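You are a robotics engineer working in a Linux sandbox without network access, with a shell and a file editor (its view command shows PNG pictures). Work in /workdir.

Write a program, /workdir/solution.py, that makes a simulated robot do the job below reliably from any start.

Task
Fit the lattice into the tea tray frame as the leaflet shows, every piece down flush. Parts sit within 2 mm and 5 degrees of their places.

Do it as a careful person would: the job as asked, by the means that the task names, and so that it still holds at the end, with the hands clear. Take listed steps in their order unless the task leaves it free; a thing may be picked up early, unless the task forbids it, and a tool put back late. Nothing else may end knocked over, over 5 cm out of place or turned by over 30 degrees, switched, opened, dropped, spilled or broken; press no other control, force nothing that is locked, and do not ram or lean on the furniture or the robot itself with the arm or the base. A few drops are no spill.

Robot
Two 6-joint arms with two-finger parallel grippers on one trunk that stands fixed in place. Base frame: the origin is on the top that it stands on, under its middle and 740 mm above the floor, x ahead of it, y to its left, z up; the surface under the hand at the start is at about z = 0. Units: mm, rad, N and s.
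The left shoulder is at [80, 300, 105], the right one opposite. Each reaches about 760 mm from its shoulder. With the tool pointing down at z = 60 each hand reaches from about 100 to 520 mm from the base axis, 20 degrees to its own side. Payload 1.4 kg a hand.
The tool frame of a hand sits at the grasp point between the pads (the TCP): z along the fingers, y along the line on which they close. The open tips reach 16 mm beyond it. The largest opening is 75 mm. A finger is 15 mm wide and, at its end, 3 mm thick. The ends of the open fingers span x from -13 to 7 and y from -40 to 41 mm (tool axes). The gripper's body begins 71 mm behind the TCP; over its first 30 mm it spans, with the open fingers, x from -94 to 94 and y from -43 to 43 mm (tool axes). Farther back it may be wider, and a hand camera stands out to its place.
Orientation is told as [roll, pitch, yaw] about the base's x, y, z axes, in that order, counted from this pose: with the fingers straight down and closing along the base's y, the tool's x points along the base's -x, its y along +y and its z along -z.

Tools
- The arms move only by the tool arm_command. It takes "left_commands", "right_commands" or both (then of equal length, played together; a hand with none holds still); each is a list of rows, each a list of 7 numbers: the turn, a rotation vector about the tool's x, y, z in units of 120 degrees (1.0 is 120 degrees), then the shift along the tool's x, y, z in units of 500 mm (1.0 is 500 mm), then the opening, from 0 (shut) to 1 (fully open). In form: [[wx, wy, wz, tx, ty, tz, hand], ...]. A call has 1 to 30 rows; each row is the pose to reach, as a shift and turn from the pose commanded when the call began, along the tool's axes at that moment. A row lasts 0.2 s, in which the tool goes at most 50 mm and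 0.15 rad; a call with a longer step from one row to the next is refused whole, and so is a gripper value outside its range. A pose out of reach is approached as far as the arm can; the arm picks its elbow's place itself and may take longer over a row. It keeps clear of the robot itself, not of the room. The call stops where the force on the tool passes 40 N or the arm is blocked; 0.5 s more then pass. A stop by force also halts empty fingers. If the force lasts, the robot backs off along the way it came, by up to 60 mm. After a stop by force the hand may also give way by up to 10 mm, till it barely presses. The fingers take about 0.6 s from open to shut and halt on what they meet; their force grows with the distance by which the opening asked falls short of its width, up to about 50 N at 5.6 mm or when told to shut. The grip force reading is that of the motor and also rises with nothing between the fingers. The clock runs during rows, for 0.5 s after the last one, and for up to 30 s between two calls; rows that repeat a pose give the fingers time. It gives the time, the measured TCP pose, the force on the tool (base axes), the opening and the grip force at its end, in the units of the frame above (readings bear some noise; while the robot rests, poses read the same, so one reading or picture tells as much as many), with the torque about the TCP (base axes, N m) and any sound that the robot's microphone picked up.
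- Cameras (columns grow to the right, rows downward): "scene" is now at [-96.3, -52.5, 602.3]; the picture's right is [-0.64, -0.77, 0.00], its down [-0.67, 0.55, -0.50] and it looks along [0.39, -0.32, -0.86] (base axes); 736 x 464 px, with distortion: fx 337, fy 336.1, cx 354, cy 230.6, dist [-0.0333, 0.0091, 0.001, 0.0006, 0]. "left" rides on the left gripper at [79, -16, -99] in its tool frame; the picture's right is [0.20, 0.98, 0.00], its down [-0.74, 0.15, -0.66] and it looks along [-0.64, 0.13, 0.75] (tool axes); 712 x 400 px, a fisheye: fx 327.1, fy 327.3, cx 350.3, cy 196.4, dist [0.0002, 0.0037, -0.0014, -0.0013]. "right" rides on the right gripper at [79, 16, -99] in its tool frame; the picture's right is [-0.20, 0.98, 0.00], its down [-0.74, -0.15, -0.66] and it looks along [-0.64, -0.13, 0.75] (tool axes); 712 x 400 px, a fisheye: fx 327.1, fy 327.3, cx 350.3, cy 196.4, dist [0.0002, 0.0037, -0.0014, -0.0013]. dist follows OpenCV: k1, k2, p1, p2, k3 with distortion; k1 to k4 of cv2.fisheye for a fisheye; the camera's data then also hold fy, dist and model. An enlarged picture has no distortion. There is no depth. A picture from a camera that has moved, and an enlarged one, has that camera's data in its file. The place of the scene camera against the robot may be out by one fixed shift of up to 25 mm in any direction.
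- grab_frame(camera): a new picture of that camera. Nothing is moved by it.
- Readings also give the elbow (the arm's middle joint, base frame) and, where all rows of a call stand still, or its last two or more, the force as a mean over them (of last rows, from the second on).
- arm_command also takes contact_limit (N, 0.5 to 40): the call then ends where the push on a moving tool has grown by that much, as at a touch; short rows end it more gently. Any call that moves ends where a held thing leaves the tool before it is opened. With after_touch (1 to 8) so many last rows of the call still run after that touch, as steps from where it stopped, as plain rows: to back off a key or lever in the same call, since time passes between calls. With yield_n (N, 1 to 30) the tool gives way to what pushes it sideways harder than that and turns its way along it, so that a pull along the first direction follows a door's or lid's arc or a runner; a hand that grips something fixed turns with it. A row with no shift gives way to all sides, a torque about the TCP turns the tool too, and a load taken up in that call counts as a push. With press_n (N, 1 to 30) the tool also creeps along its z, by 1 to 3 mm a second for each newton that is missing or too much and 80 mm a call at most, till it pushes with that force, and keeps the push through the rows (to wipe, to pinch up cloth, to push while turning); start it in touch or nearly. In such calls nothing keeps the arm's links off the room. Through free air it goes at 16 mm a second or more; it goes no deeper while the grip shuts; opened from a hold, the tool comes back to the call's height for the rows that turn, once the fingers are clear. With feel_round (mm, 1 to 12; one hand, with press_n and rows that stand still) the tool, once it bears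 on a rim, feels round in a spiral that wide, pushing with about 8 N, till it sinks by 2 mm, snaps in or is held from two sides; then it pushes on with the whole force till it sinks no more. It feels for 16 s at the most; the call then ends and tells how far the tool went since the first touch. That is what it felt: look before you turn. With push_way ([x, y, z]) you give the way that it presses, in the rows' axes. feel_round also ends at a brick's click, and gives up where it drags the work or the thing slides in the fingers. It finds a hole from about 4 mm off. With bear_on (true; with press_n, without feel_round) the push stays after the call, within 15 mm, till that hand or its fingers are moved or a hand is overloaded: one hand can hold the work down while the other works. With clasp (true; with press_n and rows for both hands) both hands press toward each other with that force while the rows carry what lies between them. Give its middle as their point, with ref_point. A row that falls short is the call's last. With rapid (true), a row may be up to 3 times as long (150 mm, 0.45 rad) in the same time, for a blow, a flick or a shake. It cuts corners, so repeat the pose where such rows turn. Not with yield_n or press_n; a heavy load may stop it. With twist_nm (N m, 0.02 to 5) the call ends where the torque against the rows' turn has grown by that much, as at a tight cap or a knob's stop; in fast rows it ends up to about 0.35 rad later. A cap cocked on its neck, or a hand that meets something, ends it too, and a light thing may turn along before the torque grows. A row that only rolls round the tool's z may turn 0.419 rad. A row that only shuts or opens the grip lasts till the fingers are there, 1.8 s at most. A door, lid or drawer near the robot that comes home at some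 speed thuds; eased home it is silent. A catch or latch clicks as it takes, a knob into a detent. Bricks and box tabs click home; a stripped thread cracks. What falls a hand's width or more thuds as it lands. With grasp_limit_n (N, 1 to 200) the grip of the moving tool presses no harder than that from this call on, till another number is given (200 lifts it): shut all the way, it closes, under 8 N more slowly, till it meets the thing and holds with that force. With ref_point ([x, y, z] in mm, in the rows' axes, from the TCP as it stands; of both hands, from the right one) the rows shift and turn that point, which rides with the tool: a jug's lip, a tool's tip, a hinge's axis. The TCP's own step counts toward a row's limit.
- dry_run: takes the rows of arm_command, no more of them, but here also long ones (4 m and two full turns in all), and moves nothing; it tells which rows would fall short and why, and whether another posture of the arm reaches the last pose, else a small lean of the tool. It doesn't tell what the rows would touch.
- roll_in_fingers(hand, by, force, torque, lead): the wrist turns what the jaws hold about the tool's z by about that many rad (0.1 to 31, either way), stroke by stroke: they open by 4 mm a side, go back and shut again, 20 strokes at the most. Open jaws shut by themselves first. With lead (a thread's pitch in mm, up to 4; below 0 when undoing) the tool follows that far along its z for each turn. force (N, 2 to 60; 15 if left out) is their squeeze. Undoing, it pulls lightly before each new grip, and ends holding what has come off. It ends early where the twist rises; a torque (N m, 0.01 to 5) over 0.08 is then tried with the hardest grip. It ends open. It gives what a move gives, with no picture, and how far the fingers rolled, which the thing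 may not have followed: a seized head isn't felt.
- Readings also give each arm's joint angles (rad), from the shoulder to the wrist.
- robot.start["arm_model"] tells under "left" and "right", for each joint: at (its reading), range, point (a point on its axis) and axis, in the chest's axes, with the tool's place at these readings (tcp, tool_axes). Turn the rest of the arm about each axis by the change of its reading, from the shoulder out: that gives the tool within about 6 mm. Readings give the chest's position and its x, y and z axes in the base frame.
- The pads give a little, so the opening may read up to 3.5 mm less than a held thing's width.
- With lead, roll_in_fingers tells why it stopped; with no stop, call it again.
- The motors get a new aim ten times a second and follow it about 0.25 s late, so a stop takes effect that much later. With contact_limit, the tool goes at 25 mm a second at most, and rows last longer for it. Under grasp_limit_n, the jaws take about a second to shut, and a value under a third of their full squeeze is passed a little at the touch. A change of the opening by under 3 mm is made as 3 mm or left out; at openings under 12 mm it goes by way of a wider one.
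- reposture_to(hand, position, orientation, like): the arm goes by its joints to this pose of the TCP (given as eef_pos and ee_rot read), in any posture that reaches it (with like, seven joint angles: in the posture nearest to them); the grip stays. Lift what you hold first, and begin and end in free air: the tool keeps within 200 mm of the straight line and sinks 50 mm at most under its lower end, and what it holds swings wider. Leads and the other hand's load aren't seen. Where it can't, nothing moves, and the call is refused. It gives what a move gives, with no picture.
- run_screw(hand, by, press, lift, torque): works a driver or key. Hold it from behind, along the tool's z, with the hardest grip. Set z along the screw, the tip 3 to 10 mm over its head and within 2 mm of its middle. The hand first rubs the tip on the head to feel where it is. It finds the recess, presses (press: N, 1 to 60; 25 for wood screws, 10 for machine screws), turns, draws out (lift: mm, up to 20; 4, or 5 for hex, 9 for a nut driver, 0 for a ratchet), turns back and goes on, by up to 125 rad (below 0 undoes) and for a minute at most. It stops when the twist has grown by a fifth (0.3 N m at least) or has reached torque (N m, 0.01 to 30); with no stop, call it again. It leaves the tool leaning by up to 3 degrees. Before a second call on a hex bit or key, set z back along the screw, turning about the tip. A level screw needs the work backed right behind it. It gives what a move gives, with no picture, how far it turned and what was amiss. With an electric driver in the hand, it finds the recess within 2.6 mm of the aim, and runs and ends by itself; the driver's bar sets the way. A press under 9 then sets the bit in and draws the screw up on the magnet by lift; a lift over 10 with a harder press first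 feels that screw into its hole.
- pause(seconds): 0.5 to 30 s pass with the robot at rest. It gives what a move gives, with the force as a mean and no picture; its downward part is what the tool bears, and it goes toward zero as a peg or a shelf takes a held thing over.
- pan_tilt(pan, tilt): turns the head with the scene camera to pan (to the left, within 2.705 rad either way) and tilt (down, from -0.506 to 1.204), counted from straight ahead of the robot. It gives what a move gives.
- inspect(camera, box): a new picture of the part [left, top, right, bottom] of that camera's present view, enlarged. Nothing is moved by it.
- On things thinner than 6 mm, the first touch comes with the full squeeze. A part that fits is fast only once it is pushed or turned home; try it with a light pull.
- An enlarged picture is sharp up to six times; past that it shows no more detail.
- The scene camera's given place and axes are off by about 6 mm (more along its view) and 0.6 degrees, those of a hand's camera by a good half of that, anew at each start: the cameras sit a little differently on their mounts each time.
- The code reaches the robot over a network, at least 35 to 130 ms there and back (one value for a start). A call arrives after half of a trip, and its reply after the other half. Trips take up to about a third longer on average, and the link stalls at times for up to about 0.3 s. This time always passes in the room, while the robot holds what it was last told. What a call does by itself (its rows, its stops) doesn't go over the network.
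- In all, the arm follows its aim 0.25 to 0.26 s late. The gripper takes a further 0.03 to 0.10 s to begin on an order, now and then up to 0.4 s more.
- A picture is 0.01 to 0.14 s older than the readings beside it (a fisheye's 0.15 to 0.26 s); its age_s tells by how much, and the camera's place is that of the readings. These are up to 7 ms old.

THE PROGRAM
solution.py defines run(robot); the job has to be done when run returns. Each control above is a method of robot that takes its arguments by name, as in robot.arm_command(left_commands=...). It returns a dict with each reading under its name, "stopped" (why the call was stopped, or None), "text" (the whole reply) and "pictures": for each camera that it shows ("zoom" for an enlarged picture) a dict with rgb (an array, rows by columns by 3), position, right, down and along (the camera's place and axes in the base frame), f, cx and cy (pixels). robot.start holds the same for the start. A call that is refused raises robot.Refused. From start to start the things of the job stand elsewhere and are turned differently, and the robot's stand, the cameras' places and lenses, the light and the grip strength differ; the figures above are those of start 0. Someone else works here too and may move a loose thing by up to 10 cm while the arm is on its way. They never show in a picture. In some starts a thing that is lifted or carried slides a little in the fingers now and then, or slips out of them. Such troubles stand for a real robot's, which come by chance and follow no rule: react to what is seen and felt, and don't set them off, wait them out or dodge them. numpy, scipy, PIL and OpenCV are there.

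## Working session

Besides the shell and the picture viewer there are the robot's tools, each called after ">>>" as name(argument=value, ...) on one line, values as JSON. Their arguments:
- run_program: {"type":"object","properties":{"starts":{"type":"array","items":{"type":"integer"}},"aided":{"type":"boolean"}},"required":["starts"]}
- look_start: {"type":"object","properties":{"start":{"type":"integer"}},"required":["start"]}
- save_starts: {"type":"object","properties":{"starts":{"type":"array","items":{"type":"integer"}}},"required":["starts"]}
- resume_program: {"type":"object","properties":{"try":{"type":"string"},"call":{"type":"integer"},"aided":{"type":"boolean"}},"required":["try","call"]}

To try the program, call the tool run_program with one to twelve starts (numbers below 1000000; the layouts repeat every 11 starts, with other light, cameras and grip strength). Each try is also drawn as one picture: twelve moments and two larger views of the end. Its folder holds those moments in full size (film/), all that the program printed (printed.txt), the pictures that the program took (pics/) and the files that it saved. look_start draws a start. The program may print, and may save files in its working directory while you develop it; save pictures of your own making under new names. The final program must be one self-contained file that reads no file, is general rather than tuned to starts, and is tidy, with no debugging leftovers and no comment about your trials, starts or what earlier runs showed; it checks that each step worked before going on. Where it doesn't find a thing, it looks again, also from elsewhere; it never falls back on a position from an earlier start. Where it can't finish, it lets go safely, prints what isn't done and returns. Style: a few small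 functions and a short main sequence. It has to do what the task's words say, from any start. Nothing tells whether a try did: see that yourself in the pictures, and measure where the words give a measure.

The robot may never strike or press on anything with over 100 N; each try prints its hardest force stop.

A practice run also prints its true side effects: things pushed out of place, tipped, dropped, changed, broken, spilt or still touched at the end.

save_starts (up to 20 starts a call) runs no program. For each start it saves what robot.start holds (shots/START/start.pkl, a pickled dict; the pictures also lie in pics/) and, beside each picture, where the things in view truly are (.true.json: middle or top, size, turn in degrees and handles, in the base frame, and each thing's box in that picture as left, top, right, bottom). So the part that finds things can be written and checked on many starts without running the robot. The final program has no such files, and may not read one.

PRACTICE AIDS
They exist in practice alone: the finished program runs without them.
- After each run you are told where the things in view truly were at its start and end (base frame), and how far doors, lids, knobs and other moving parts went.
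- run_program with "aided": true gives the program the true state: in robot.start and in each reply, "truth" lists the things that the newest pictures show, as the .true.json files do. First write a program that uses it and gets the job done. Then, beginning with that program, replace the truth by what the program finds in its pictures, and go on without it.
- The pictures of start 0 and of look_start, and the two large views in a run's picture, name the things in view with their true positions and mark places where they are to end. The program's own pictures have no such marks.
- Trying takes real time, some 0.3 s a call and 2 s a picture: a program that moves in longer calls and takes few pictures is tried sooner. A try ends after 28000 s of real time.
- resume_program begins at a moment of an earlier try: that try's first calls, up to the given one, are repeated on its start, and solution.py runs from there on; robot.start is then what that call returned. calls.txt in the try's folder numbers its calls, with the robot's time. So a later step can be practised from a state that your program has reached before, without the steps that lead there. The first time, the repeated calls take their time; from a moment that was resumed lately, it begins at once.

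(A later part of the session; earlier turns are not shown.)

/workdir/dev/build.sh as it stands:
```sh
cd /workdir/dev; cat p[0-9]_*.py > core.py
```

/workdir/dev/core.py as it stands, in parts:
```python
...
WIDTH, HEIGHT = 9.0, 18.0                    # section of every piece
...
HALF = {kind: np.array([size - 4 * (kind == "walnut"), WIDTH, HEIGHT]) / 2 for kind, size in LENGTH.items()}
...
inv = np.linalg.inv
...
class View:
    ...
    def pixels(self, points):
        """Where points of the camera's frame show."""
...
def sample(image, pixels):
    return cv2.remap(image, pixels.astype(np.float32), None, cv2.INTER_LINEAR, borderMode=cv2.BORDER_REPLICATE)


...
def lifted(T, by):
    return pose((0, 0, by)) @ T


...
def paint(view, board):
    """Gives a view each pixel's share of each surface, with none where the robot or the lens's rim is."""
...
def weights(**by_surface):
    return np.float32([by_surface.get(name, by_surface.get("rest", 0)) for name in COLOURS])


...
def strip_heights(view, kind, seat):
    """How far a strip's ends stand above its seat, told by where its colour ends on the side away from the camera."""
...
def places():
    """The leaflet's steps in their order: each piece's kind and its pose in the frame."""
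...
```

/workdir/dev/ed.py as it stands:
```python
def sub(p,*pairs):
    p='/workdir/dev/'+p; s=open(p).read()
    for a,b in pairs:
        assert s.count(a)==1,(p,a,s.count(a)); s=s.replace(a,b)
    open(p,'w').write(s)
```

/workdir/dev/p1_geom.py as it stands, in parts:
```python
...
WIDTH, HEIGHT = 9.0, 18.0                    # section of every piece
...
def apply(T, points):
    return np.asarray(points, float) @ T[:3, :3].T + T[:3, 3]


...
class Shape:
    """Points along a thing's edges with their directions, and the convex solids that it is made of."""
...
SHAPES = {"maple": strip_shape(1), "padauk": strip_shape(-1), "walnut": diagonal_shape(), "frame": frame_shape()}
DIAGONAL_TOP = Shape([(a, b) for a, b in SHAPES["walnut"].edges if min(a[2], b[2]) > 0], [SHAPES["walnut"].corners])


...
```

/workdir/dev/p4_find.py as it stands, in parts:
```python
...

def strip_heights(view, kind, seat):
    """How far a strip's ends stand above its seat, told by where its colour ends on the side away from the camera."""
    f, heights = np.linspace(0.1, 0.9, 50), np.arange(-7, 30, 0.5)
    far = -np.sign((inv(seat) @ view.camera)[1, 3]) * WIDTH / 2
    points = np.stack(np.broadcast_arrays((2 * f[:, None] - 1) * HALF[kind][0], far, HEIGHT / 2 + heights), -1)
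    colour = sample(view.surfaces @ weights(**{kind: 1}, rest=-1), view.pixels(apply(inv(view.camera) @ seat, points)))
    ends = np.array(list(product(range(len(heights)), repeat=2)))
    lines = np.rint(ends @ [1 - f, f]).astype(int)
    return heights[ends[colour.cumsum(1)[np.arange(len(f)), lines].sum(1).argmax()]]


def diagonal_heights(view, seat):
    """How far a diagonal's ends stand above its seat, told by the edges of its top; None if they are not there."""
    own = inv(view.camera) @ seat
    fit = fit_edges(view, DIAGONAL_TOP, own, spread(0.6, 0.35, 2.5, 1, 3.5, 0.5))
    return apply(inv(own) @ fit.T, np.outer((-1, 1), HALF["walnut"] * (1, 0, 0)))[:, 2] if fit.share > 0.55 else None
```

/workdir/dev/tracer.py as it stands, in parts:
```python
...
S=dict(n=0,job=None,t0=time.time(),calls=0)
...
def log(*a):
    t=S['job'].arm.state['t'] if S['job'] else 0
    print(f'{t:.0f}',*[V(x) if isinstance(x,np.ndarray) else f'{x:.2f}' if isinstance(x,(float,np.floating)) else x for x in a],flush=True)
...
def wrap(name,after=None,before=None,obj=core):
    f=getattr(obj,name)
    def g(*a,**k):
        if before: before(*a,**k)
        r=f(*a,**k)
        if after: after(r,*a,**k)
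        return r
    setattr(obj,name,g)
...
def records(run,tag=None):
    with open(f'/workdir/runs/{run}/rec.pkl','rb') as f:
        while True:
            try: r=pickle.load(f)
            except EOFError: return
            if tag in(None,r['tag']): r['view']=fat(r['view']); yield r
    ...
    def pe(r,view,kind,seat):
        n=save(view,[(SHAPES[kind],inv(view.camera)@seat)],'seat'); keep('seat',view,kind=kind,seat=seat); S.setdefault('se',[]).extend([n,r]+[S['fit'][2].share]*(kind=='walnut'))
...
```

```bash
cd /workdir/dev && cat p6_job.py
```

```text
# ---------------------------------------------------------------- the job

class Lost(Exception):
    """Something is not where it was thought to be."""


class Job:
    def __init__(self, robot):
        self.arm = Arm(robot)
        self.bench = Bench(self.arm.base)
        self.held = None                     # the piece in the fingers, its pose told in the tool's frame
        self.surveys = 0
        self.grid = self.arm.base + np.stack(np.meshgrid(np.arange(-60, 480, CELL), np.arange(-500, 480, CELL)), -1)


def places():
    """The leaflet's steps in their order: each piece's kind and its pose in the frame."""
    z = -HEIGHT / 2
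    steps = [("maple", pose((k * PITCH, 0, z), (0, 0, np.pi / 2))) for k in (1, 0, -1)]
    steps += [("padauk", pose((0, k * PITCH, z))) for k in (1, 0, -1)]
    for far, (x, y) in product((1, -1), ((1.5, 0.5), (1.5, -0.5), (0.5, 1.5), (0.5, -1.5))):
        steps.append(("walnut", pose((far * x * PITCH, y * PITCH, z), (0, 0, -far * np.sign(y) * np.pi / 4))))
    return steps


def move(job, target, within=3.0):
    """Travels to a pose; nothing should stop the arm, and a held piece should come along."""
    arrived = job.arm.travel(target, within)
    check_hold(job)
    if not arrived:
        raise Lost("the arm was stopped on its way")


def check_hold(job):
    if job.held and job.arm.width() < 4:
        job.held = None
        raise Lost("the piece has left the fingers")


def cover_held(job, view, margin):
    """Marks what the held piece hides in a view."""
    if job.held:
        view.covers.append((view.hand @ job.held.T, SHAPES[job.held.kind].solids, margin))
    return view


def fit_frame(view, shape, frame, sigmas, searches=1):
    """Fits the frame in a view; the doubt is about the hand's pose."""
    A = carry_over(inv(frame) @ view.camera @ view.hand)
    return fit_edges(view, shape, inv(view.camera) @ frame, A @ spread(*sigmas) @ A.T, searches)


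def sightings(views, shape, frame, sigmas, searches):
    fits = [(view, fit_frame(view, shape, frame, sigmas, searches)) for view in views]
    return [(view, fit) for view, fit in fits if fit.share > 0.88 and fit.count > 150]


def sweep(job):
    """Views of all the table before the arm, from other places each time."""
    arm, views = job.arm, []
    radius, offset = ((250, 0), (290, 10), (225, -10))[job.surveys % 3]
    job.surveys += 1
    for side, bearings in ((90, range(-75, 51, 25)), (-90, range(70, -56, -25))):
        for bearing in (np.array(bearings) + offset) * DEG:
            arm.travel(tool_at((*arm.base + radius * np.array([np.cos(bearing), np.sin(bearing)]), 150), bearing + side * DEG), 10)
            views.append(cover_held(job, arm.look(), 4))
    return views


def calibrate(job, views):
    """Finds the frame, and from how it shows in far and near views, the errors of the arm and its camera."""
    arm, shape = job.arm, SHAPES["frame"]
    for frame in find_frames([paint(view, None) for view in views], job.grid):
        seen = sightings(views, shape, frame, (6, 6, 5, 2.5, 2.5, 3), 2)
        if len(seen) >= 3:
            break
    else:
        raise Lost("the frame is not to be seen")
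    tips = [tip for tip in map(fingertips, views) if tip is not None]
    frame, views = arm.calibrate(seen, np.median(tips, 0) if tips else None, frame), list(views)
    for yaw, pitch in ((-1.5, 0), (0, 0.3), (0, -0.4), (1.5, 0)):
        arm.travel(tool_at(frame[:3, 3] + (0, 0, 65), yaw, pitch), 5)
        views.append(arm.look())
    tips = [tip for tip in map(fingertips, views) if tip is not None]
    seen = sightings([arm.place_view(view) for view in views], shape, frame, (3, 3, 3, 1, 1, 1), 1)
    if len(seen) < 6:
        raise Lost("the frame is not seen clearly")
    job.bench.frame = arm.calibrate(seen, np.median(tips, 0) if tips else None, frame)
    for view in views:
        arm.place_view(view)


def follow_frame(job, views):
    """Finds the frame again, turned by as little as may be."""
    bench = job.bench
    for frame in (bench.frame, *find_frames(views, job.grid)):
        quarters = round((heading(bench.frame) - heading(frame)) / (np.pi / 2))
        seen = sightings(views, bench.frame_shape(), frame @ pose(turn=(0, 0, quarters * np.pi / 2)), (3, 3, 2, 0.7, 0.7, 1.5), 1)
        if len(seen) >= 2:
            view, fit = max(seen, key=lambda sighting: sighting[1].count)
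            bench.frame = pose((*(view.camera @ fit.T)[:2, 3], BOARD + RIM), (0, 0, heading(view.camera @ fit.T)))
            return
    raise Lost("the frame is not to be seen")


def survey(job):
    """Looks at the whole table: finds the frame, the board and the pieces that are still to be fitted."""
    bench = job.bench
    if not job.held:
        job.arm.grip(max(job.arm.width(), 0) + 6)
        job.arm.rise(np.clip(70 - job.arm.hand()[2, 3], 0, None))
        job.arm.opening = OPEN
    views = sweep(job)
    if bench.board is None:
        calibrate(job, views)
        bench.board = find_board(views, job.grid)
    follow_frame(job, [paint(view, bench.board) for view in views])
    bench.loose = []
    for kind in LENGTH:
        count = sum(k == kind for k, _ in places()) - len(bench.poses(kind)) - bool(job.held and job.held.kind == kind)
        bench.loose += find_pieces(views, job.grid, bench, kind, count) if count else []
    bench.loose.sort(key=lambda piece: (not bench.in_frame(piece.T), not piece.upright(), bench.board.beyond(piece.T[:3, 3]) > -20))


def see_piece(job, piece):
    """Finds a loose piece again from close by."""
    view = paint(job.arm.look(), job.bench.board)
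    for views in (piece.views + [view], [view]):
        T = fit_outline(views, piece.kind, piece.T, job.bench)
        if colour_share([view], piece.kind, T) > 0.65:
            piece.T, piece.views = T, views
            return
    raise Lost(f"a {piece.kind} piece is not where it was")


def approach(job, kind):
    """Goes above a loose piece of the kind, and returns it with a grasp that is planned from close by."""
    for piece in [piece for piece in job.bench.loose if piece.kind == kind]:
        grasp = plan_grasp(job.arm, job.bench, piece)
        for last in (False, False, True):
            if grasp is None:
                break
            job.arm.opening, before = OPEN, grasp
            move(job, grasp.hover(job.arm, piece))
            see_piece(job, piece)
            grasp = plan_grasp(job.arm, job.bench, piece)
            if grasp and (last or (abs(six(inv(before.tool) @ grasp.tool)) < (20, 20, 20, 0.3, 0.3, 0.3)).all()):
                return piece, grasp
    raise Lost(f"no {kind} piece can be grasped")


def as_held(hand, piece, way, width):
    """A piece's pose in the tool's frame once the fingers have squared it up."""
    T = inv(hand) @ (piece.T if way == "ends" else piece.unrolled()[0])
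    if way == "ends":
        along = np.array([0.0, 1.0, 0.0])
        up = unit(T[:3, 2] * (1, 0, 1))
    else:
        along = unit(T[:3, 0] * (1, 0, 1)) * -np.sign(T[0, 0])
        up = np.cross(along, (0, 1, 0)) if width < 13 else np.array([0.0, 1.0, 0.0])
    T[:3] = np.c_[along, np.cross(up, along), up, T[:3, 3] * (1, 0, 1)]
    return Piece(piece.kind, T)


def pick(job, kind):
    """Takes a loose piece of the kind, or drags one to where it can be taken."""
    arm = job.arm
    piece, grasp = approach(job, kind)
    arm.opening = grasp.opening
    above = piece.block().top + 4 - apply(grasp.tool, gripper_skin(grasp.opening))[:, 2].min()
    move(job, arm.eased(lifted(grasp.tool, above + 12)))
    arm.settle(arm.eased(lifted(grasp.tool, above)), 1.0, 2)
    arm.settle(grasp.tool, 0.8, 2, stride=8)
    job.bench.loose.remove(piece)
    if grasp.way == "drag":
        arm.aim = arm.told()
        arm.lead(*[lifted(pose(f * grasp.drag) @ grasp.tool, -7) for f in (0, 0.5, 1)], stride=4, hold=1)
        job.bench.loose.insert(0, Piece(kind, pose((*(arm.hand() - grasp.tool)[:2, 3], 0)) @ piece.T))
        arm.rise(30)
        return
    arm.grip(0)
    low, high = (50, 60) if grasp.way == "ends" else (5, 21)
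    if not low < arm.width() < high:
        raise Lost(f"the fingers have missed a {kind} piece")
    job.held = as_held(arm.hand(), piece, grasp.way, arm.width())
    arm.rise(30)
    check_hold(job)
    if job.bench.in_frame(piece.T):
        try:
            see_frame(job, cover_held(job, arm.look(), 4))
        except Lost:
            arm.lead(grasp.tool, stride=4)
            release(job, grasp.opening)
            raise Lost("a piece sticks in the frame")


def ready(held):
    """Whether a piece is held upright, level and near its middle, as fitting it needs."""
    tips = apply(inv(held.T), (0, 0, TIP))
    return (abs(six(DOWN @ held.T)[3:]) < (0.1, 0.31, 0.1)).all() and abs(tips[0]) < (6 if held.kind == "walnut" else 45)


def see_held(job, view):
    """Measures how the piece lies in the fingers. Tells whether it can be fitted so."""
    held = job.held
    fit = fit_edges(view, SHAPES[held.kind], view.hand @ held.T, spread(2, 0.4, 0.6, 0.4, 0.3, 0.3))
    if fit.share > 0.5:
        held.T = inv(view.hand) @ fit.T
    return fit.share > 0.5 and ready(held)


def see_diagonal(job):
    """Measures the held diagonal over the plain board, since it hardly shows against the lattice's shade."""
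    spot = free_spots(job.bench, "walnut", BOARD + 55)[0]
    move(job, tool_at(spot, np.arctan2(*(spot[:2] - job.arm.base)[::-1])), 10)
    return see_held(job, job.arm.look())


def see_frame(job, view):
    """Measures where the frame stands, as seen from the hand's present pose."""
    for sigmas, searches in (((2, 2, 2, 0.7, 0.7, 0.7), 1), ((6, 6, 2, 0.7, 0.7, 3), 2)):
        fit = fit_frame(view, job.bench.frame_shape(), job.bench.frame, sigmas, searches)
        if fit.share > 0.7:
            job.bench.frame = view.camera @ fit.T
            return
    raise Lost("the frame is not where it was")


def release(job, opening):
    job.held = None
    job.arm.grip(opening)
    job.arm.rise(30)


def set_down(job):
    """Sets the held piece on the board, to take it again in a better grip."""
    arm, held = job.arm, job.held
    tool = plan_rest(arm, job.bench, held)
    if tool is None:
        raise Lost("there is no room to set a piece down")
    move(job, lifted(tool, 25))
    arm.settle(lifted(tool, 5), 1.0, 2, stride=10)
    arm.aim = arm.told()
    arm.lead(lifted(tool, -4), stride=3)
    check_hold(job)
    job.bench.loose.insert(0, Piece(held.kind, arm.hand() @ held.T))
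    release(job, arm.width() + 14)


def over(job, place, height):
    """The tool's pose that has the held piece's bottom so high above the frame's top at its place."""
    return job.bench.frame @ lifted(place, HEIGHT + height) @ inv(job.held.T)


def misfit(job, place):
    """How the held piece lies from its place, in the place's axes."""
    return six(inv(job.bench.frame @ place) @ job.arm.hand() @ job.held.T)


def step_down(job, place, *heights):
    """Corrects the held piece's pose in small steps down, so that the joints never turn back."""
    for height in heights:
        job.arm.settle(over(job, place, height), 0, 1, stride=3)
    check_hold(job)


def line_up(job, place):
    """Brings the held piece just above its place. Tells whether it still lies well in the fingers."""
    arm = job.arm
    move(job, over(job, place, 15))
    view = arm.look()
    if job.held.kind != "walnut" and not see_held(job, view):
        return False
    see_frame(job, cover_held(job, view, 1.5))
    step_down(job, place, 12, 9, 7)
    see_frame(job, cover_held(job, arm.look(), 1.5))
    for again in range(4):
        step_down(job, place, *(14, 10, 7)[:3 * bool(again)], 5.2, 3.6, 2.2)
        if np.hypot(*misfit(job, place)[:2] / (1, 1.3 if job.held.kind == "walnut" else 2)) < 0.55 + 0.1 * again:
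            break
    arm.aim = arm.told()
    return True


def drop_strip(job, place):
    """Rests the strip on the frame and sweeps it sideways with loose fingers, so that it falls into its slots."""
    arm = job.arm
    arm.lead(over(job, place, -2), stride=2)
    tool = over(job, place, 0)
    tool = lifted(tool, job.bench.frame[2, 3] + 2.5 - apply(tool, gripper_skin(WIDTH))[:, 2].min())
    job.held = None
    arm.grip(WIDTH + 3.5)
    arm.lead(tool, stride=3)
    arm.lead(*[tool @ pose((0, y, 0)) for y in (4.5, -4.5, 5.5, -5.5, 0)], stride=2)
    release(job, 22)
    return True


def sink_diagonal(job, place):
    """Lowers the diagonal into its cell. If it stands on the lattice instead, it stays in the fingers."""
    arm = job.arm
    step_down(job, place, 0.6, -1, -3, -5.5)
    arm.aim = arm.told()
    if misfit(job, place)[2] > HEIGHT - 2.5:
        arm.rise(25)
        return False
    arm.lead(over(job, place, -HEIGHT - 5), stride=3, hold=1)
    release(job, WIDTH + 5)
    return True


def insert(job, place):
    """Puts the held piece into its place. Tells whether it was let go there."""
    arm = job.arm
    usable = ready(job.held) and (job.held.kind != "walnut" or see_diagonal(job))
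    ways = [place @ pose(turn=(0, 0, turn)) for turn in (0, np.pi)] if usable else []
    ways.sort(key=lambda way: -arm.solve(over(job, way, 0))[1])
    way = next((way for way in ways if arm.reaches(over(job, way, 15), over(job, way, -HEIGHT))), None)
    if way is None or not line_up(job, way):
        set_down(job)
        return False
    return (sink_diagonal if job.held.kind == "walnut" else drop_strip)(job, way)


def measure_seat(job, kind, place):
    """Looks at a place from both sides and returns how far the ends of the piece there stand proud."""
    arm, bench, found = job.arm, job.bench, []
    arm.opening = 0
    for side in (1, -1):
        spots = [pointing(bench.frame @ place, turn, 0, (15 * (kind == "walnut"), side * np.cos(turn) * off - arm.mount[1, 3], 41))
                 for off, turn in product((85, 60), (0, np.pi))]
        spots.sort(key=lambda T: abs(arm.solve(T)[0][5] - arm.joints()[5]) > 1.5)
        spot = next((T for T in spots if arm.reaches(T)), None)
        if spot is not None:
            move(job, spot, 5)
            view = paint(arm.look(), bench.board)
            see_frame(job, view)
            seat = bench.frame @ place
            found.append(diagonal_heights(view, seat) if kind == "walnut" else strip_heights(view, kind, seat))
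    return np.mean([ends for ends in found if ends is not None] or [(-HEIGHT, -HEIGHT)], axis=0)


def press(job, kind, place):
    """Presses a piece down with the shut fingertips."""
    arm = job.arm
    for offset in (-PITCH, PITCH) if kind == "padauk" else (0,):
        spots = [pointing(job.bench.frame @ place @ pose((offset, 0, HEIGHT / 2)), turn) for turn in (0, np.pi)]
        tool = max(spots, key=lambda T: arm.solve(T)[1])
        move(job, lifted(tool, 18), 1.0)
        arm.aim = arm.told()
        arm.lead(lifted(tool, -10), stride=3, hold=2)
        arm.lead(lifted(tool, 18), stride=8)


def is_seated(job, kind, place):
    """Tells whether a piece lies flush in its place, after a press if it is in but seems proud."""
    ends = measure_seat(job, kind, place)
    if -3 < ends.min() and 1.3 < ends.max() < 10:
        press(job, kind, place)
        ends = measure_seat(job, kind, place)
    return abs(ends).max() < 3


def fit_piece(job, kind, place):
    """Fills one place of the lattice, looking at the whole table again whenever something is amiss."""
    lost = job.bench.board is None
    for _ in range(16):
        try:
            if lost:
                survey(job)
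                lost = False
            if not job.held:
                pick(job, kind)
            if job.held and insert(job, place):
                if not is_seated(job, kind, place):
                    raise Lost(f"a {kind} piece has not gone into its place")
                job.bench.seated.append((kind, place))
                return True
        except Lost as trouble:
            print(f"Looking again: {trouble}.")
            lost = True
    return False


def withdraw(job):
    """Sets down what is still held and takes the hand up and away from the frame."""
    arm = job.arm
    try:
        if job.held:
            set_down(job)
    except Lost as trouble:
        print(f"A piece could not be set down: {trouble}.")
    arm.travel(tool_at((*arm.base + (180, -230), 140), -0.9), 10)


def run(robot):
    job, steps = Job(robot), places()
    for number, (kind, place) in enumerate(steps):
        if not fit_piece(job, kind, place):
            print("Not fitted:", ", ".join(kind for kind, _ in steps[number:]))
            break
    else:
        print("All pieces are fitted and flush.")
    withdraw(job)
```

View /workdir/start0/pics/000_scene.png

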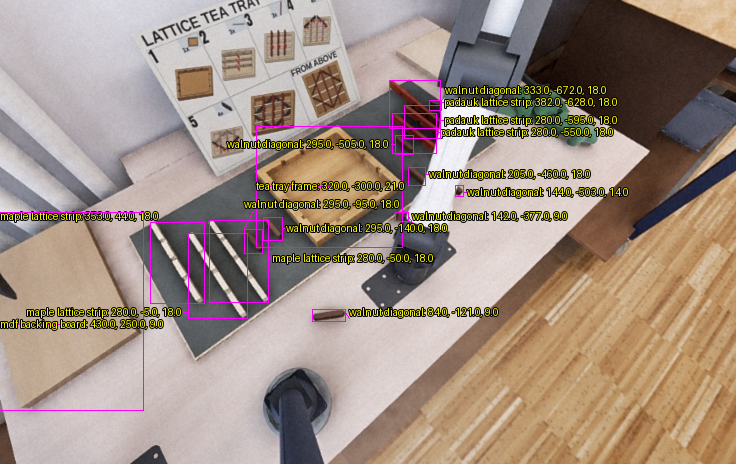

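```bash
cd /workdir/dev && cat tracer.py t33.py sum.sh ed.py; ls ../runs | tail -30
```

```text
"""dev wrapper: logs and draws what core does"""
import sys,time,traceback,copy; sys.path.insert(0,'/workdir/dev')
import core; from dbg import *
np.set_printoptions(precision=1,suppress=True,linewidth=200)
S=dict(n=0,job=None,t0=time.time(),calls=0)
def V(x): return '['+' '.join(f'{v:.1f}' for v in x)+']'
def log(*a):
    t=S['job'].arm.state['t'] if S['job'] else 0
    print(f'{t:.0f}',*[V(x) if isinstance(x,np.ndarray) else f'{x:.2f}' if isinstance(x,(float,np.floating)) else x for x in a],flush=True)
def tr(T): return S.get('off',np.eye(4))@T
def P(T):
    T=tr(T); return f"({T[0,3]:.0f},{T[1,3]:.0f},{T[2,3]:.0f} y{heading(T)/DEG:.0f} p{np.degrees(np.arcsin(np.clip(T[2,0],-1,1))):.0f} r{np.degrees(np.arctan2(T[2,1],T[2,2])):.0f})"
def wrap(name,after=None,before=None,obj=core):
    f=getattr(obj,name)
    def g(*a,**k):
        if before: before(*a,**k)
        r=f(*a,**k)
        if after: after(r,*a,**k)
        return r
    setattr(obj,name,g)
def save(view,items,tag):
    im=bgr(view,1.5)
    for sh,T in items:
        cov=view.covers; view.covers=cov[:2]; draw(im,view,sh,T,s=1.5); view.covers=cov
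    cv2.imwrite(f"d{S['n']:03d}_{tag}.jpg",im); S['n']+=1; return S['n']-1
def slim(v):
    return dict(rgb=v.rgb.astype(np.uint8),**{k:x for k,x in v.__dict__.items() if k not in('rgb','tones','surfaces','seen')})
def fat(d):
    v=View(dict(rgb=d['rgb'],f=1,cx=0,cy=0,right=(1,0,0),down=(0,1,0),along=(0,0,1),position=(0,0,0))); v.__dict__.update({k:x for k,x in d.items() if k!='rgb'}); return v
def keep(tag,view,**k):
    b=S['job'].bench
    with open('rec.pkl','ab') as f: pickle.dump(dict(tag=tag,n=S['n']-1,view=slim(view),board=b.board,frame=b.frame,seated=list(b.seated),off=S.get('off'),truth=S.get('truth'),**k),f)
def records(run,tag=None):
    with open(f'/workdir/runs/{run}/rec.pkl','rb') as f:
        while True:
            try: r=pickle.load(f)
            except EOFError: return
            if tag in(None,r['tag']): r['view']=fat(r['view']); yield r
def truth(kind=None): return [t for t in S.get('truth',[]) if kind is None or t['name'].startswith(kind)]
def nearest(kind,T):
    U=truth(kind); return min(U,key=lambda u:np.linalg.norm(np.subtract(u['centre'],tr(T)[:3,3]))) if U else None
def near(kind,T):
    u=nearest(kind,T); return '' if not u else "TRUE({:.0f},{:.0f},{:.0f} y{:.0f} t{})".format(*u['centre'],u['yaw'],u['tilt'])
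def dump(job,name):
    j=copy.copy(job); j.arm=copy.copy(job.arm); j.arm.robot=None; j.arm.state={k:v for k,v in job.arm.state.items() if k not in('pictures',)}
    j.bench=copy.copy(job.bench); j.bench.loose=[Piece(p.kind,p.T) for p in job.bench.loose]
    pickle.dump((j,S.get('off')),open(name,'wb'))
def proxy(robot):
    class R:
        def __getattr__(s,k): return getattr(robot,k)
        def grab_frame(s,**k):
            r=robot.grab_frame(**k); S['truth']=r.get('truth',[]); S['calls']+=1; return r
        def arm_command(s,**k):
            r=robot.arm_command(**k); S['calls']+=1
            if r['stopped'] or 'out of reach' in r['text']: log('STOP',r['stopped'],'at',P(tcp(r)@DOWN),np.array(r['right_joint angles']),'rows',len(list(k.values())[0]),'' if r['stopped'] else r['text'][-150:].replace('\n','|'))
            elif 'thud' in r['text'] or 'heard' in r['text']: log('SOUND',r['text'][-100:].replace('\n',' | '))
            return r
        def dry_run(s,**k):
            S['dry']=S.get('dry',0)+1; S['calls']+=1; r=robot.dry_run(**k); S['drytext']=r['text']; return r
    return R()
def install():
    sys.stdout=open('out.txt','w')
    J=core.Job.__init__
    def init(self,robot):
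        if 'resume' in S:
            j,S['off']=pickle.load(open(S['resume'],'rb')); self.__dict__.update(j.__dict__); self.arm.robot=proxy(robot)
        else: J(self,proxy(robot))
        S['job']=self
    core.Job.__init__=init
    def cal(r,job,views):
        S['off']=pose((320,-300,32))@inv(job.bench.frame); log('cal',S.pop('si'),job.bench.frame[:3,3],job.arm.errors[13:16])
    wrap('calibrate',cal)
    wrap('sightings',lambda r,v,*a:S.setdefault('si',[]).append(len(r)))
    def sv(r,job):
        old=S.get('old',[]); new=[p for p in job.bench.loose if not any(np.linalg.norm((p.T-T)[:3,3])<5 for T in old)]
        if not old: new=[p for p in new if not p.upright() or abs(p.T[2,0])>.1]
        S['old']=[p.T for p in job.bench.loose]; log('survey',len(job.bench.loose),*[p.kind[0]+P(p.T) for p in new],'frame',P(job.bench.frame))
    def sb(job):
        if job.surveys>=S.get('most',7): raise KeyboardInterrupt
    wrap('survey',sv,sb)
    def fe(r,view,shape,guess,cov,searches=1): S['fit']=(view,shape,r)
    wrap('fit_edges',fe)
    wrap('colour_share',lambda r,views,kind,T:S.update(cs=(views[-1],T,r)))
    sp=core.see_piece
    def see_piece(job,piece):
        b=piece.T
        try: sp(job,piece)
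        finally:
            v,T,r=S['cs']; n=save(v,[(SHAPES[piece.kind],inv(v.camera)@T)],'piece'); keep('piece',v,kind=piece.kind,T=T,guess=b); log('see',n,piece.kind[0],P(b),'->',P(T),r,len(piece.views),near(piece.kind,T))
    core.see_piece=see_piece
    def pg(g,arm,bench,piece):
        if g is None: log('plan NONE',P(piece.T),'dry',S.pop('dry',0))
        elif g.cost>8: log('plan',g.way,P(g.tool@DOWN),f'open {g.opening:.0f} cost {g.cost:.0f} dry',S.pop('dry',0))
    wrap('plan_grasp',pg)
    wrap('as_held',lambda r,hand,piece,way,w:log('got w',w,deg(six(DOWN@r.T))[[0,2,4]]))
    wrap('plan_rest',lambda r,arm,bench,held:log('rest',None if r is None else P(r@DOWN)+' piece '+P(r@held.T)))
    def sh(r,job,view):
        f=S['fit'][2]; n=save(view,[(SHAPES[job.held.kind],f.T)],'held'); keep('held',view,kind=job.held.kind,guess=S['hg'],T=job.held.T)
        W=view.camera@f.T; u=nearest(job.held.kind,W); d=None if not u else tr(W)[:3,:3].T@(u['centre']-tr(W)[:3,3])
        log('held' if r else 'held BAD',n,f'{f.share:.2f}/{f.count}',deg(six(DOWN@inv(view.hand)@f.T)),*([] if not u else ['true-',d,'t',u['tilt'],'SLID'*bool(np.abs(d).max()>2.7 or 1<u['tilt']<179)]))
    wrap('see_held',sh,lambda job,view:S.update(hg=job.held.T))
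    sf=core.see_frame
    def see_frame(job,view):
        b=job.bench.frame
        try: sf(job,view)
        finally:
            _,shp,f=S['fit']; d=deg(six(inv(b)@job.bench.frame))
            if f.share<.9 or abs(d[:3]).max()>3: log('frame?',save(view,[(shp,f.T)],'frame'),f.share,f.count,d)
    core.see_frame=see_frame
    wrap('step_down',lambda r,job,place,*h:h[-1]<3 and S['ln'].append(V(misfit(job,place)[:2])))
    wrap('line_up',lambda r,job,place:r and log('lined',*S['ln']),lambda job,place:S.update(ln=[]))
    def ch(job):
        if S.get('sink') is not None and job.held: S['sunk']=deg(misfit(job,S['sink']))
    wrap('check_hold',None,ch)
    wrap('sink_diagonal',lambda r,job,place:(S.update(sink=None),log('sunk' if r else 'ON LATTICE',S['sunk'])),lambda job,place:S.update(sink=place))
    def pe(r,view,kind,seat):
        n=save(view,[(SHAPES[kind],inv(view.camera)@seat)],'seat'); keep('seat',view,kind=kind,seat=seat); S.setdefault('se',[]).extend([n,r]+[S['fit'][2].share]*(kind=='walnut'))
    wrap('strip_heights',pe); wrap('diagonal_heights',lambda r,view,seat:pe(r,view,'walnut',seat))
    wrap('measure_seat',lambda r,job,kind,place:log('seat',r,*S.pop('se',[]),near(kind,job.bench.frame@place)))
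    wrap('press',None,lambda *a:log('PRESS'))
    def fp(r,job,kind,place):
        n=len(job.bench.seated); dump(job,f'state{n}.pkl'); log('DONE' if r else 'FAILED',kind,n,'call',S['calls'],'real',round(time.time()-S['t0']))
    wrap('fit_piece',fp)
    if 'resume' in S:
        f=core.fit_piece; S['k']=0
        def skip(job,*a):
            S['k']+=1; return True if S['k']<=len(job.bench.seated) else f(job,*a)
        core.fit_piece=skip
def run(robot,main=None):
    install()
    try: (main or core.run)(robot)
    except (Exception,KeyboardInterrupt) as e: print('Error',''.join(traceback.format_exc().splitlines(True)[-7:]) if not isinstance(e,KeyboardInterrupt) else 'too many surveys')
    if S.get('off') is not None:
        S['job'].arm.robot.grab_frame(camera='scene'); check()
    sys.stdout.flush()
def check():
    U=truth(); bad=[]
    for kind,place in core.places():
        T=pose((320,-300,32))@place; c=[u for u in U if u['name'].startswith(kind) and np.linalg.norm(u['centre']-T[:3,3])<2 and abs(np.sin(u['yaw']*DEG-heading(T)))<.07]
        if not c: bad.append(kind[0]+P(inv(S['off'])@T))
    if U: log('VERDICT','ok' if not bad else f'missing {len(bad)}',*bad[:3])
from tracer import *
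for s in (22,24,29,32):
    for r in records(f'023_start{s}','seat'):
        v=paint(r['view'],r['board'])
        if r['kind']=='walnut':
            own=inv(v.camera)@r['seat']; f=fit_edges(v, DIAGONAL_TOP, own, spread(0.6, 0.35, 2.5, 1, 3.5, 0.5))
            e=[fit_edges(v, DIAGONAL_TOP, inv(v.camera)@r['frame']@p, spread(0.6, 0.35, 2.5, 1, 3.5, 0.5)).share for k,p in places()[7:]]
            print(s,diagonal_heights(v,r['seat']),round(f.share,2),'empty',np.array(e).round(2).tolist())
for d in /workdir/runs/$1_start*; do echo -n "== ${d##*start}: "; grep -E "DONE|FAILED|Look|LATT|PRESS|NONE|BAD|SLID|rest|STOP|SOUND|Error|All |Not |VERDICT|frame\?|plan " $d/out.txt | cut -c1-${2:-130} | awk '/DONE/{printf "%s%s ",substr($3,1,1),$4; next}{printf "\n   %s ",$0}' | head -${3:-24}; echo; done
def sub(p,*pairs):
    p='/workdir/dev/'+p; s=open(p).read()
    for a,b in pairs:
        assert s.count(a)==1,(p,a,s.count(a)); s=s.replace(a,b)
    open(p,'w').write(s)
010_start3
011_start3
012_start3
013_start3
014_start4
015_start4
016_start11
016_start12
016_start13
016_start14
016_start15
016_start16
016_start17
016_start18
016_start19
016_start20
016_start21
017_start3
018_start3
019_start22
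019_start23
019_start24
019_start25
020_start24
021_start24
022_start24
023_start22
023_start24
023_start29
023_start32
```

```bash
cd /workdir/dev && cat > t34.py <<'E'
from tracer import *
ims=[]
for s in (22,24,29,32):
    for r in records(f'023_start{s}','seat'):
        if r['kind']=='walnut':
            v=paint(r['view'],r['board'])
            own=inv(v.camera)@r['seat']
            c=v.pixels(own[:3,3]).astype(int)
            im=v.rgb[...,::-1].astype(np.uint8)
            x0,y0=c[0]-80,max(c[1]-80,0)
            a=cv2.resize(im[y0:y0+160,x0:x0+160],None,fx=2.4,fy=2.4,interpolation=cv2.INTER_CUBIC)
            w=cv2.resize((v.surfaces[y0:y0+160,x0:x0+160][...,[3,2,5]]*255).astype(np.uint8),None,fx=2.4,fy=2.4)
            ims.append(np.vstack([a,w]))
print(len(ims))
cv2.imwrite('../pics/m.png',np.hstack(ims[:4]))
E
python t34.py
```

```text
6
```

View /workdir/pics/m.png

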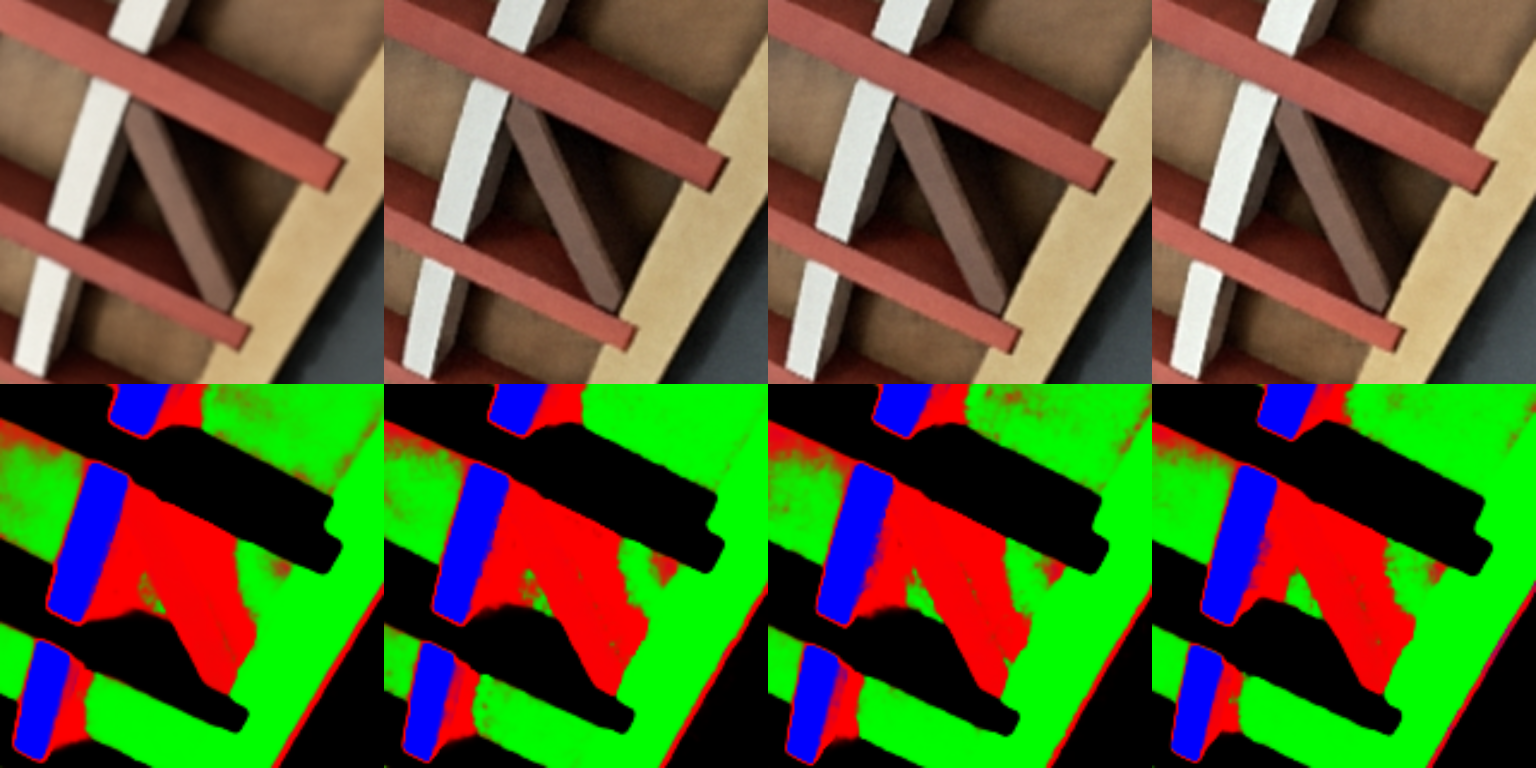

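```bash
cd /workdir/dev && cat > t35.py <<'E'
from tracer import *
def end_heights(view, kind, seat):
    f, heights = np.linspace(0.15, 0.85, 50), np.arange(-7, 30, 0.5)
    far = -np.sign((inv(seat) @ view.camera)[1, 3])
    def along(image, y):
        points = np.stack(np.broadcast_arrays((2 * f[:, None] - 1) * HALF[kind][0], far * y, HEIGHT / 2 + heights), -1)
        return sample(image, view.pixels(apply(inv(view.camera) @ seat, points)))
    colour=view.surfaces @ weights(**{kind: 1})
    logs=np.log(cv2.GaussianBlur(view.rgb,(0,0),.6)+12)
    def edge(y): return np.tanh(np.linalg.norm(along(logs,y-.8)-along(logs,y+.8),axis=-1)/0.6)
    inside=np.mean([along(colour,y) for y in(-2,0,2)],0)
    rough=np.tanh(np.linalg.norm(along(logs,-2)-along(logs,2),axis=-1)/0.6)
    score=inside*(edge(4)+edge(-4)-rough)/2
    ends = np.array(list(product(range(len(heights)), repeat=2)))
    lines = np.rint(ends @ [1 - f, f]).astype(int)
    tot=score[np.arange(len(f)), lines].mean(1); k=tot.argmax()
    return heights[ends[k]], tot[k], inside[np.arange(len(f)), lines[k]].mean()
for s in (22,24,29,32):
    for r in records(f'023_start{s}','seat'):
        v=paint(r['view'],r['board'])
        if r['kind']=='walnut':
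            print(s,'|'.join('%s %.2f %.2f'%end_heights(v,'walnut',lifted(r['seat'],-d)) for d in(0,6,18)))
            print('   empty','|'.join('%s %.2f %.2f'%end_heights(v,'walnut',r['frame']@p) for k,p in places()[7:]))
        else: print(s,r['kind'],strip_heights(v,r['kind'],r['seat']),'%s %.2f %.2f'%end_heights(v,r['kind'],r['seat']))
E
python t35.py
```

```text
22 maple [0. 0.] [0.5 0.5] 0.46 0.86
22 maple [-0.5  0. ] [0. 1.] 0.45 0.87
22 maple [0.5 0. ] [0. 0.] 0.57 0.91
22 padauk [0.5 1. ] [0. 0.] 0.61 1.00
22 padauk [0.5 0.5] [-0.5 -0.5] 0.64 1.00
22 padauk [0.  0.5] [-0.5 -0.5] 0.60 1.00
22 [2.5 0.5] 0.88 0.97|[8.5 6.5] 0.88 0.97|[20.5 18.5] 0.88 0.97
   empty [23.5 28. ] 0.06 0.23|[17.5 25.5] 0.04 0.14|[-7.  -6.5] 0.00 0.01|[-7. -7.] 0.00 0.00|[ 8.5 -6.5] 0.00 0.01|[-7. -7.] 0.00 0.00|[ 0.5 29. ] 0.05 0.26
24 maple [0. 0.] [0. 0.] 0.56 0.90
24 maple [0. 0.] [0. 0.] 0.57 0.91
24 maple [19. 15.] [19. 16.] 0.64 0.84
24 maple [0.5 0.5] [0.5 0.5] 0.62 0.91
24 padauk [0.5 0.5] [0. 0.] 0.61 1.00
24 padauk [0.  0.5] [-0.5 -0.5] 0.59 1.00
24 padauk [0. 0.] [-1. -1.] 0.58 1.00
24 [-0.5 -0.5] 0.91 0.98|[5.5 5.5] 0.91 0.98|[17. 18.] 0.91 0.98
   empty [21.  27.5] 0.02 0.14|[24. 29.] 0.06 0.16|[16.5 29.5] 0.12 0.54|[-7. -7.] 0.00 0.00|[-3.5 -4.5] 0.00 0.00|[-7. -7.] 0.00 0.00|[ 0.5 29.5] 0.06 0.40
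24 [-1.5 -0.5] 0.91 0.98|[4.5 5.5] 0.91 0.98|[16.5 17. ] 0.91 0.98
   empty [22.5 28.5] 0.03 0.16|[21.5 29.5] 0.05 0.16|[19.  29.5] 0.10 0.60|[-7. -7.] 0.00 0.00|[ 0.5 -5.5] 0.00 0.00|[-7. -7.] 0.00 0.00|[ 1.  29.5] 0.07 0.39
24 [-1. -1.] 0.90 0.97|[5. 5.] 0.90 0.97|[17. 17.] 0.90 0.97
   empty [21.  29.5] 0.02 0.09|[20.  29.5] 0.06 0.18|[ 9.5 29.5] 0.00 0.00|[-7. -7.] 0.00 0.00|[ 5.5 -7. ] 0.00 0.00|[-7. -7.] 0.00 0.00|[28. 21.] 0.09 0.60
29 maple [ 0.  -0.5] [1. 0.] 0.45 0.85
29 maple [-1. -1.] [-0.5 -0.5] 0.44 0.86
29 maple [0. 0.] [0.5 0.5] 0.50 0.87
29 padauk [ 7.  19.5] [ 7.  18.5] 0.60 0.97
29 padauk [0.5 0.5] [0. 0.] 0.62 0.99
29 padauk [0. 0.] [-0.5 -0.5] 0.64 0.99
29 padauk [0. 0.] [ 0.5 -1. ] 0.62 1.00
29 [-1. -1.] 0.92 0.99|[5. 5.] 0.92 0.99|[17.5 17.5] 0.92 0.99
   empty [26.5 29.5] 0.04 0.24|[29.  29.5] 0.03 0.10|[-7.  -6.5] 0.01 0.03|[-7. -7.] 0.00 0.00|[ 5.5 -7. ] 0.00 0.00|[-7. -7.] 0.00 0.00|[ 1.  29.5] 0.06 0.28
32 maple [0.5 0.5] [-1.  1.] 0.50 0.90
32 maple [ 1.5 -1. ] [-0.5 -0.5] 0.50 0.92
32 maple [1. 0.] [0. 0.] 0.54 0.91
32 padauk [0. 0.] [-0.5 -0.5] 0.63 1.00
32 padauk [0. 0.] [-0.5 -0.5] 0.64 1.00
32 padauk [0. 0.] [-0.5 -0.5] 0.62 1.00
32 [-1.  -0.5] 0.91 0.98|[5.  5.5] 0.91 0.98|[17.  17.5] 0.91 0.98
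   empty [22.  26.5] 0.06 0.23|[ 3.5 29. ] 0.06 0.28|[19.5 29.5] 0.10 0.55|[-7. -7.] 0.00 0.00|[-3. -5.] 0.01 0.12|[-7. -7.] 0.00 0.00|[20.  18.5] 0.05 0.19
```

```bash
cd /workdir/dev && python - <<'E'
from ed import sub
s=open('p4_find.py').read()
i=s.index('def strip_heights')
s=s[:i]+'''def end_heights(view, kind, seat):
    """How far a piece's ends stand above its seat: the line along which its top shows as an even band of its colour.

    None if there is no such band.
    """
    f, heights, side = np.linspace(0.15, 0.85, 50), np.arange(-7, 30, 0.5), WIDTH / 2 - 0.5 * (kind == "walnut")
    logs, colour = np.log(cv2.GaussianBlur(view.rgb, (0, 0), 0.6) + 12), view.surfaces @ weights(**{kind: 1})

    def along(image, y):
        points = np.stack(np.broadcast_arrays((2 * f[:, None] - 1) * HALF[kind][0], y, HEIGHT / 2 + heights), -1)
        return sample(image, view.pixels(apply(inv(view.camera) @ seat, points)))

    def step(y, reach):
        return np.tanh(np.linalg.norm(along(logs, y - reach) - along(logs, y + reach), axis=-1) / 0.6)

    band = np.mean([along(colour, y) for y in (-2, 0, 2)], 0) * (step(side, 0.8) + step(-side, 0.8) - step(0, 2)) / 2
    ends = np.array(list(product(range(len(heights)), repeat=2)))
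    worth = band[np.arange(len(f)), np.rint(ends @ [1 - f, f]).astype(int)].mean(1)
    return heights[ends[worth.argmax()]] if worth.max() > 0.27 else None
'''
open('p4_find.py','w').write(s)
sub('p1_geom.py',('DIAGONAL_TOP = Shape([(a, b) for a, b in SHAPES["walnut"].edges if min(a[2], b[2]) > 0], [SHAPES["walnut"].corners])\n',''))
sub('p6_job.py',('''            seat = bench.frame @ place
            found.append(diagonal_heights(view, seat) if kind == "walnut" else strip_heights(view, kind, seat))
''','''            found.append(end_heights(view, kind, bench.frame @ place))
'''))
sub('tracer.py',("""S.setdefault('se',[]).extend([n,r]+[S['fit'][2].share]*(kind=='walnut'))
    wrap('strip_heights',pe); wrap('diagonal_heights',lambda r,view,seat:pe(r,view,'walnut',seat))""","""S.setdefault('se',[]).extend([n,r])
    wrap('end_heights',pe)"""))
E
sh build.sh; cat > t35.py <<'E'
from tracer import *
for s in (22,24,29,32):
    out=[]
    for r in records(f'023_start{s}','seat'):
        v=paint(r['view'],r['board'])
        out.append(r['kind'][0]+str(end_heights(v,r['kind'],r['seat'])))
        others=[end_heights(v,k,r['frame']@p) for k,p in places()[len(r['seated'])+1:]]
        if any(o is not None for o in others): out.append(str(others))
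    print(s,*out)
E
python t35.py
```

```text
22 m[0.5 0. ] m[0.  0.5] m[0. 0.] p[0.5 0. ] p[-0.5 -0.5] p[-0.5 -0.5] w[2.5 0.5]
24 m[0. 0.] m[0. 0.] m[19. 16.] m[0.5 0.5] p[0. 0.] p[0. 0.] p[-0.5 -0.5] w[-0.5 -0.5] w[-1.5 -0.5] w[-1. -1.]
29 m[1. 0.] m[-0.5 -0.5] m[0. 1.] p[ 7. 19.] p[0. 0.] p[ 0.  -0.5] p[ 0.5 -1. ] w[-1. -1.]
32 m[0. 0.] m[ 0.  -0.5] m[0. 0.] p[0. 0.] p[-0.5 -0.5] p[-0.5 -0.5] w[-1.  -0.5]
```

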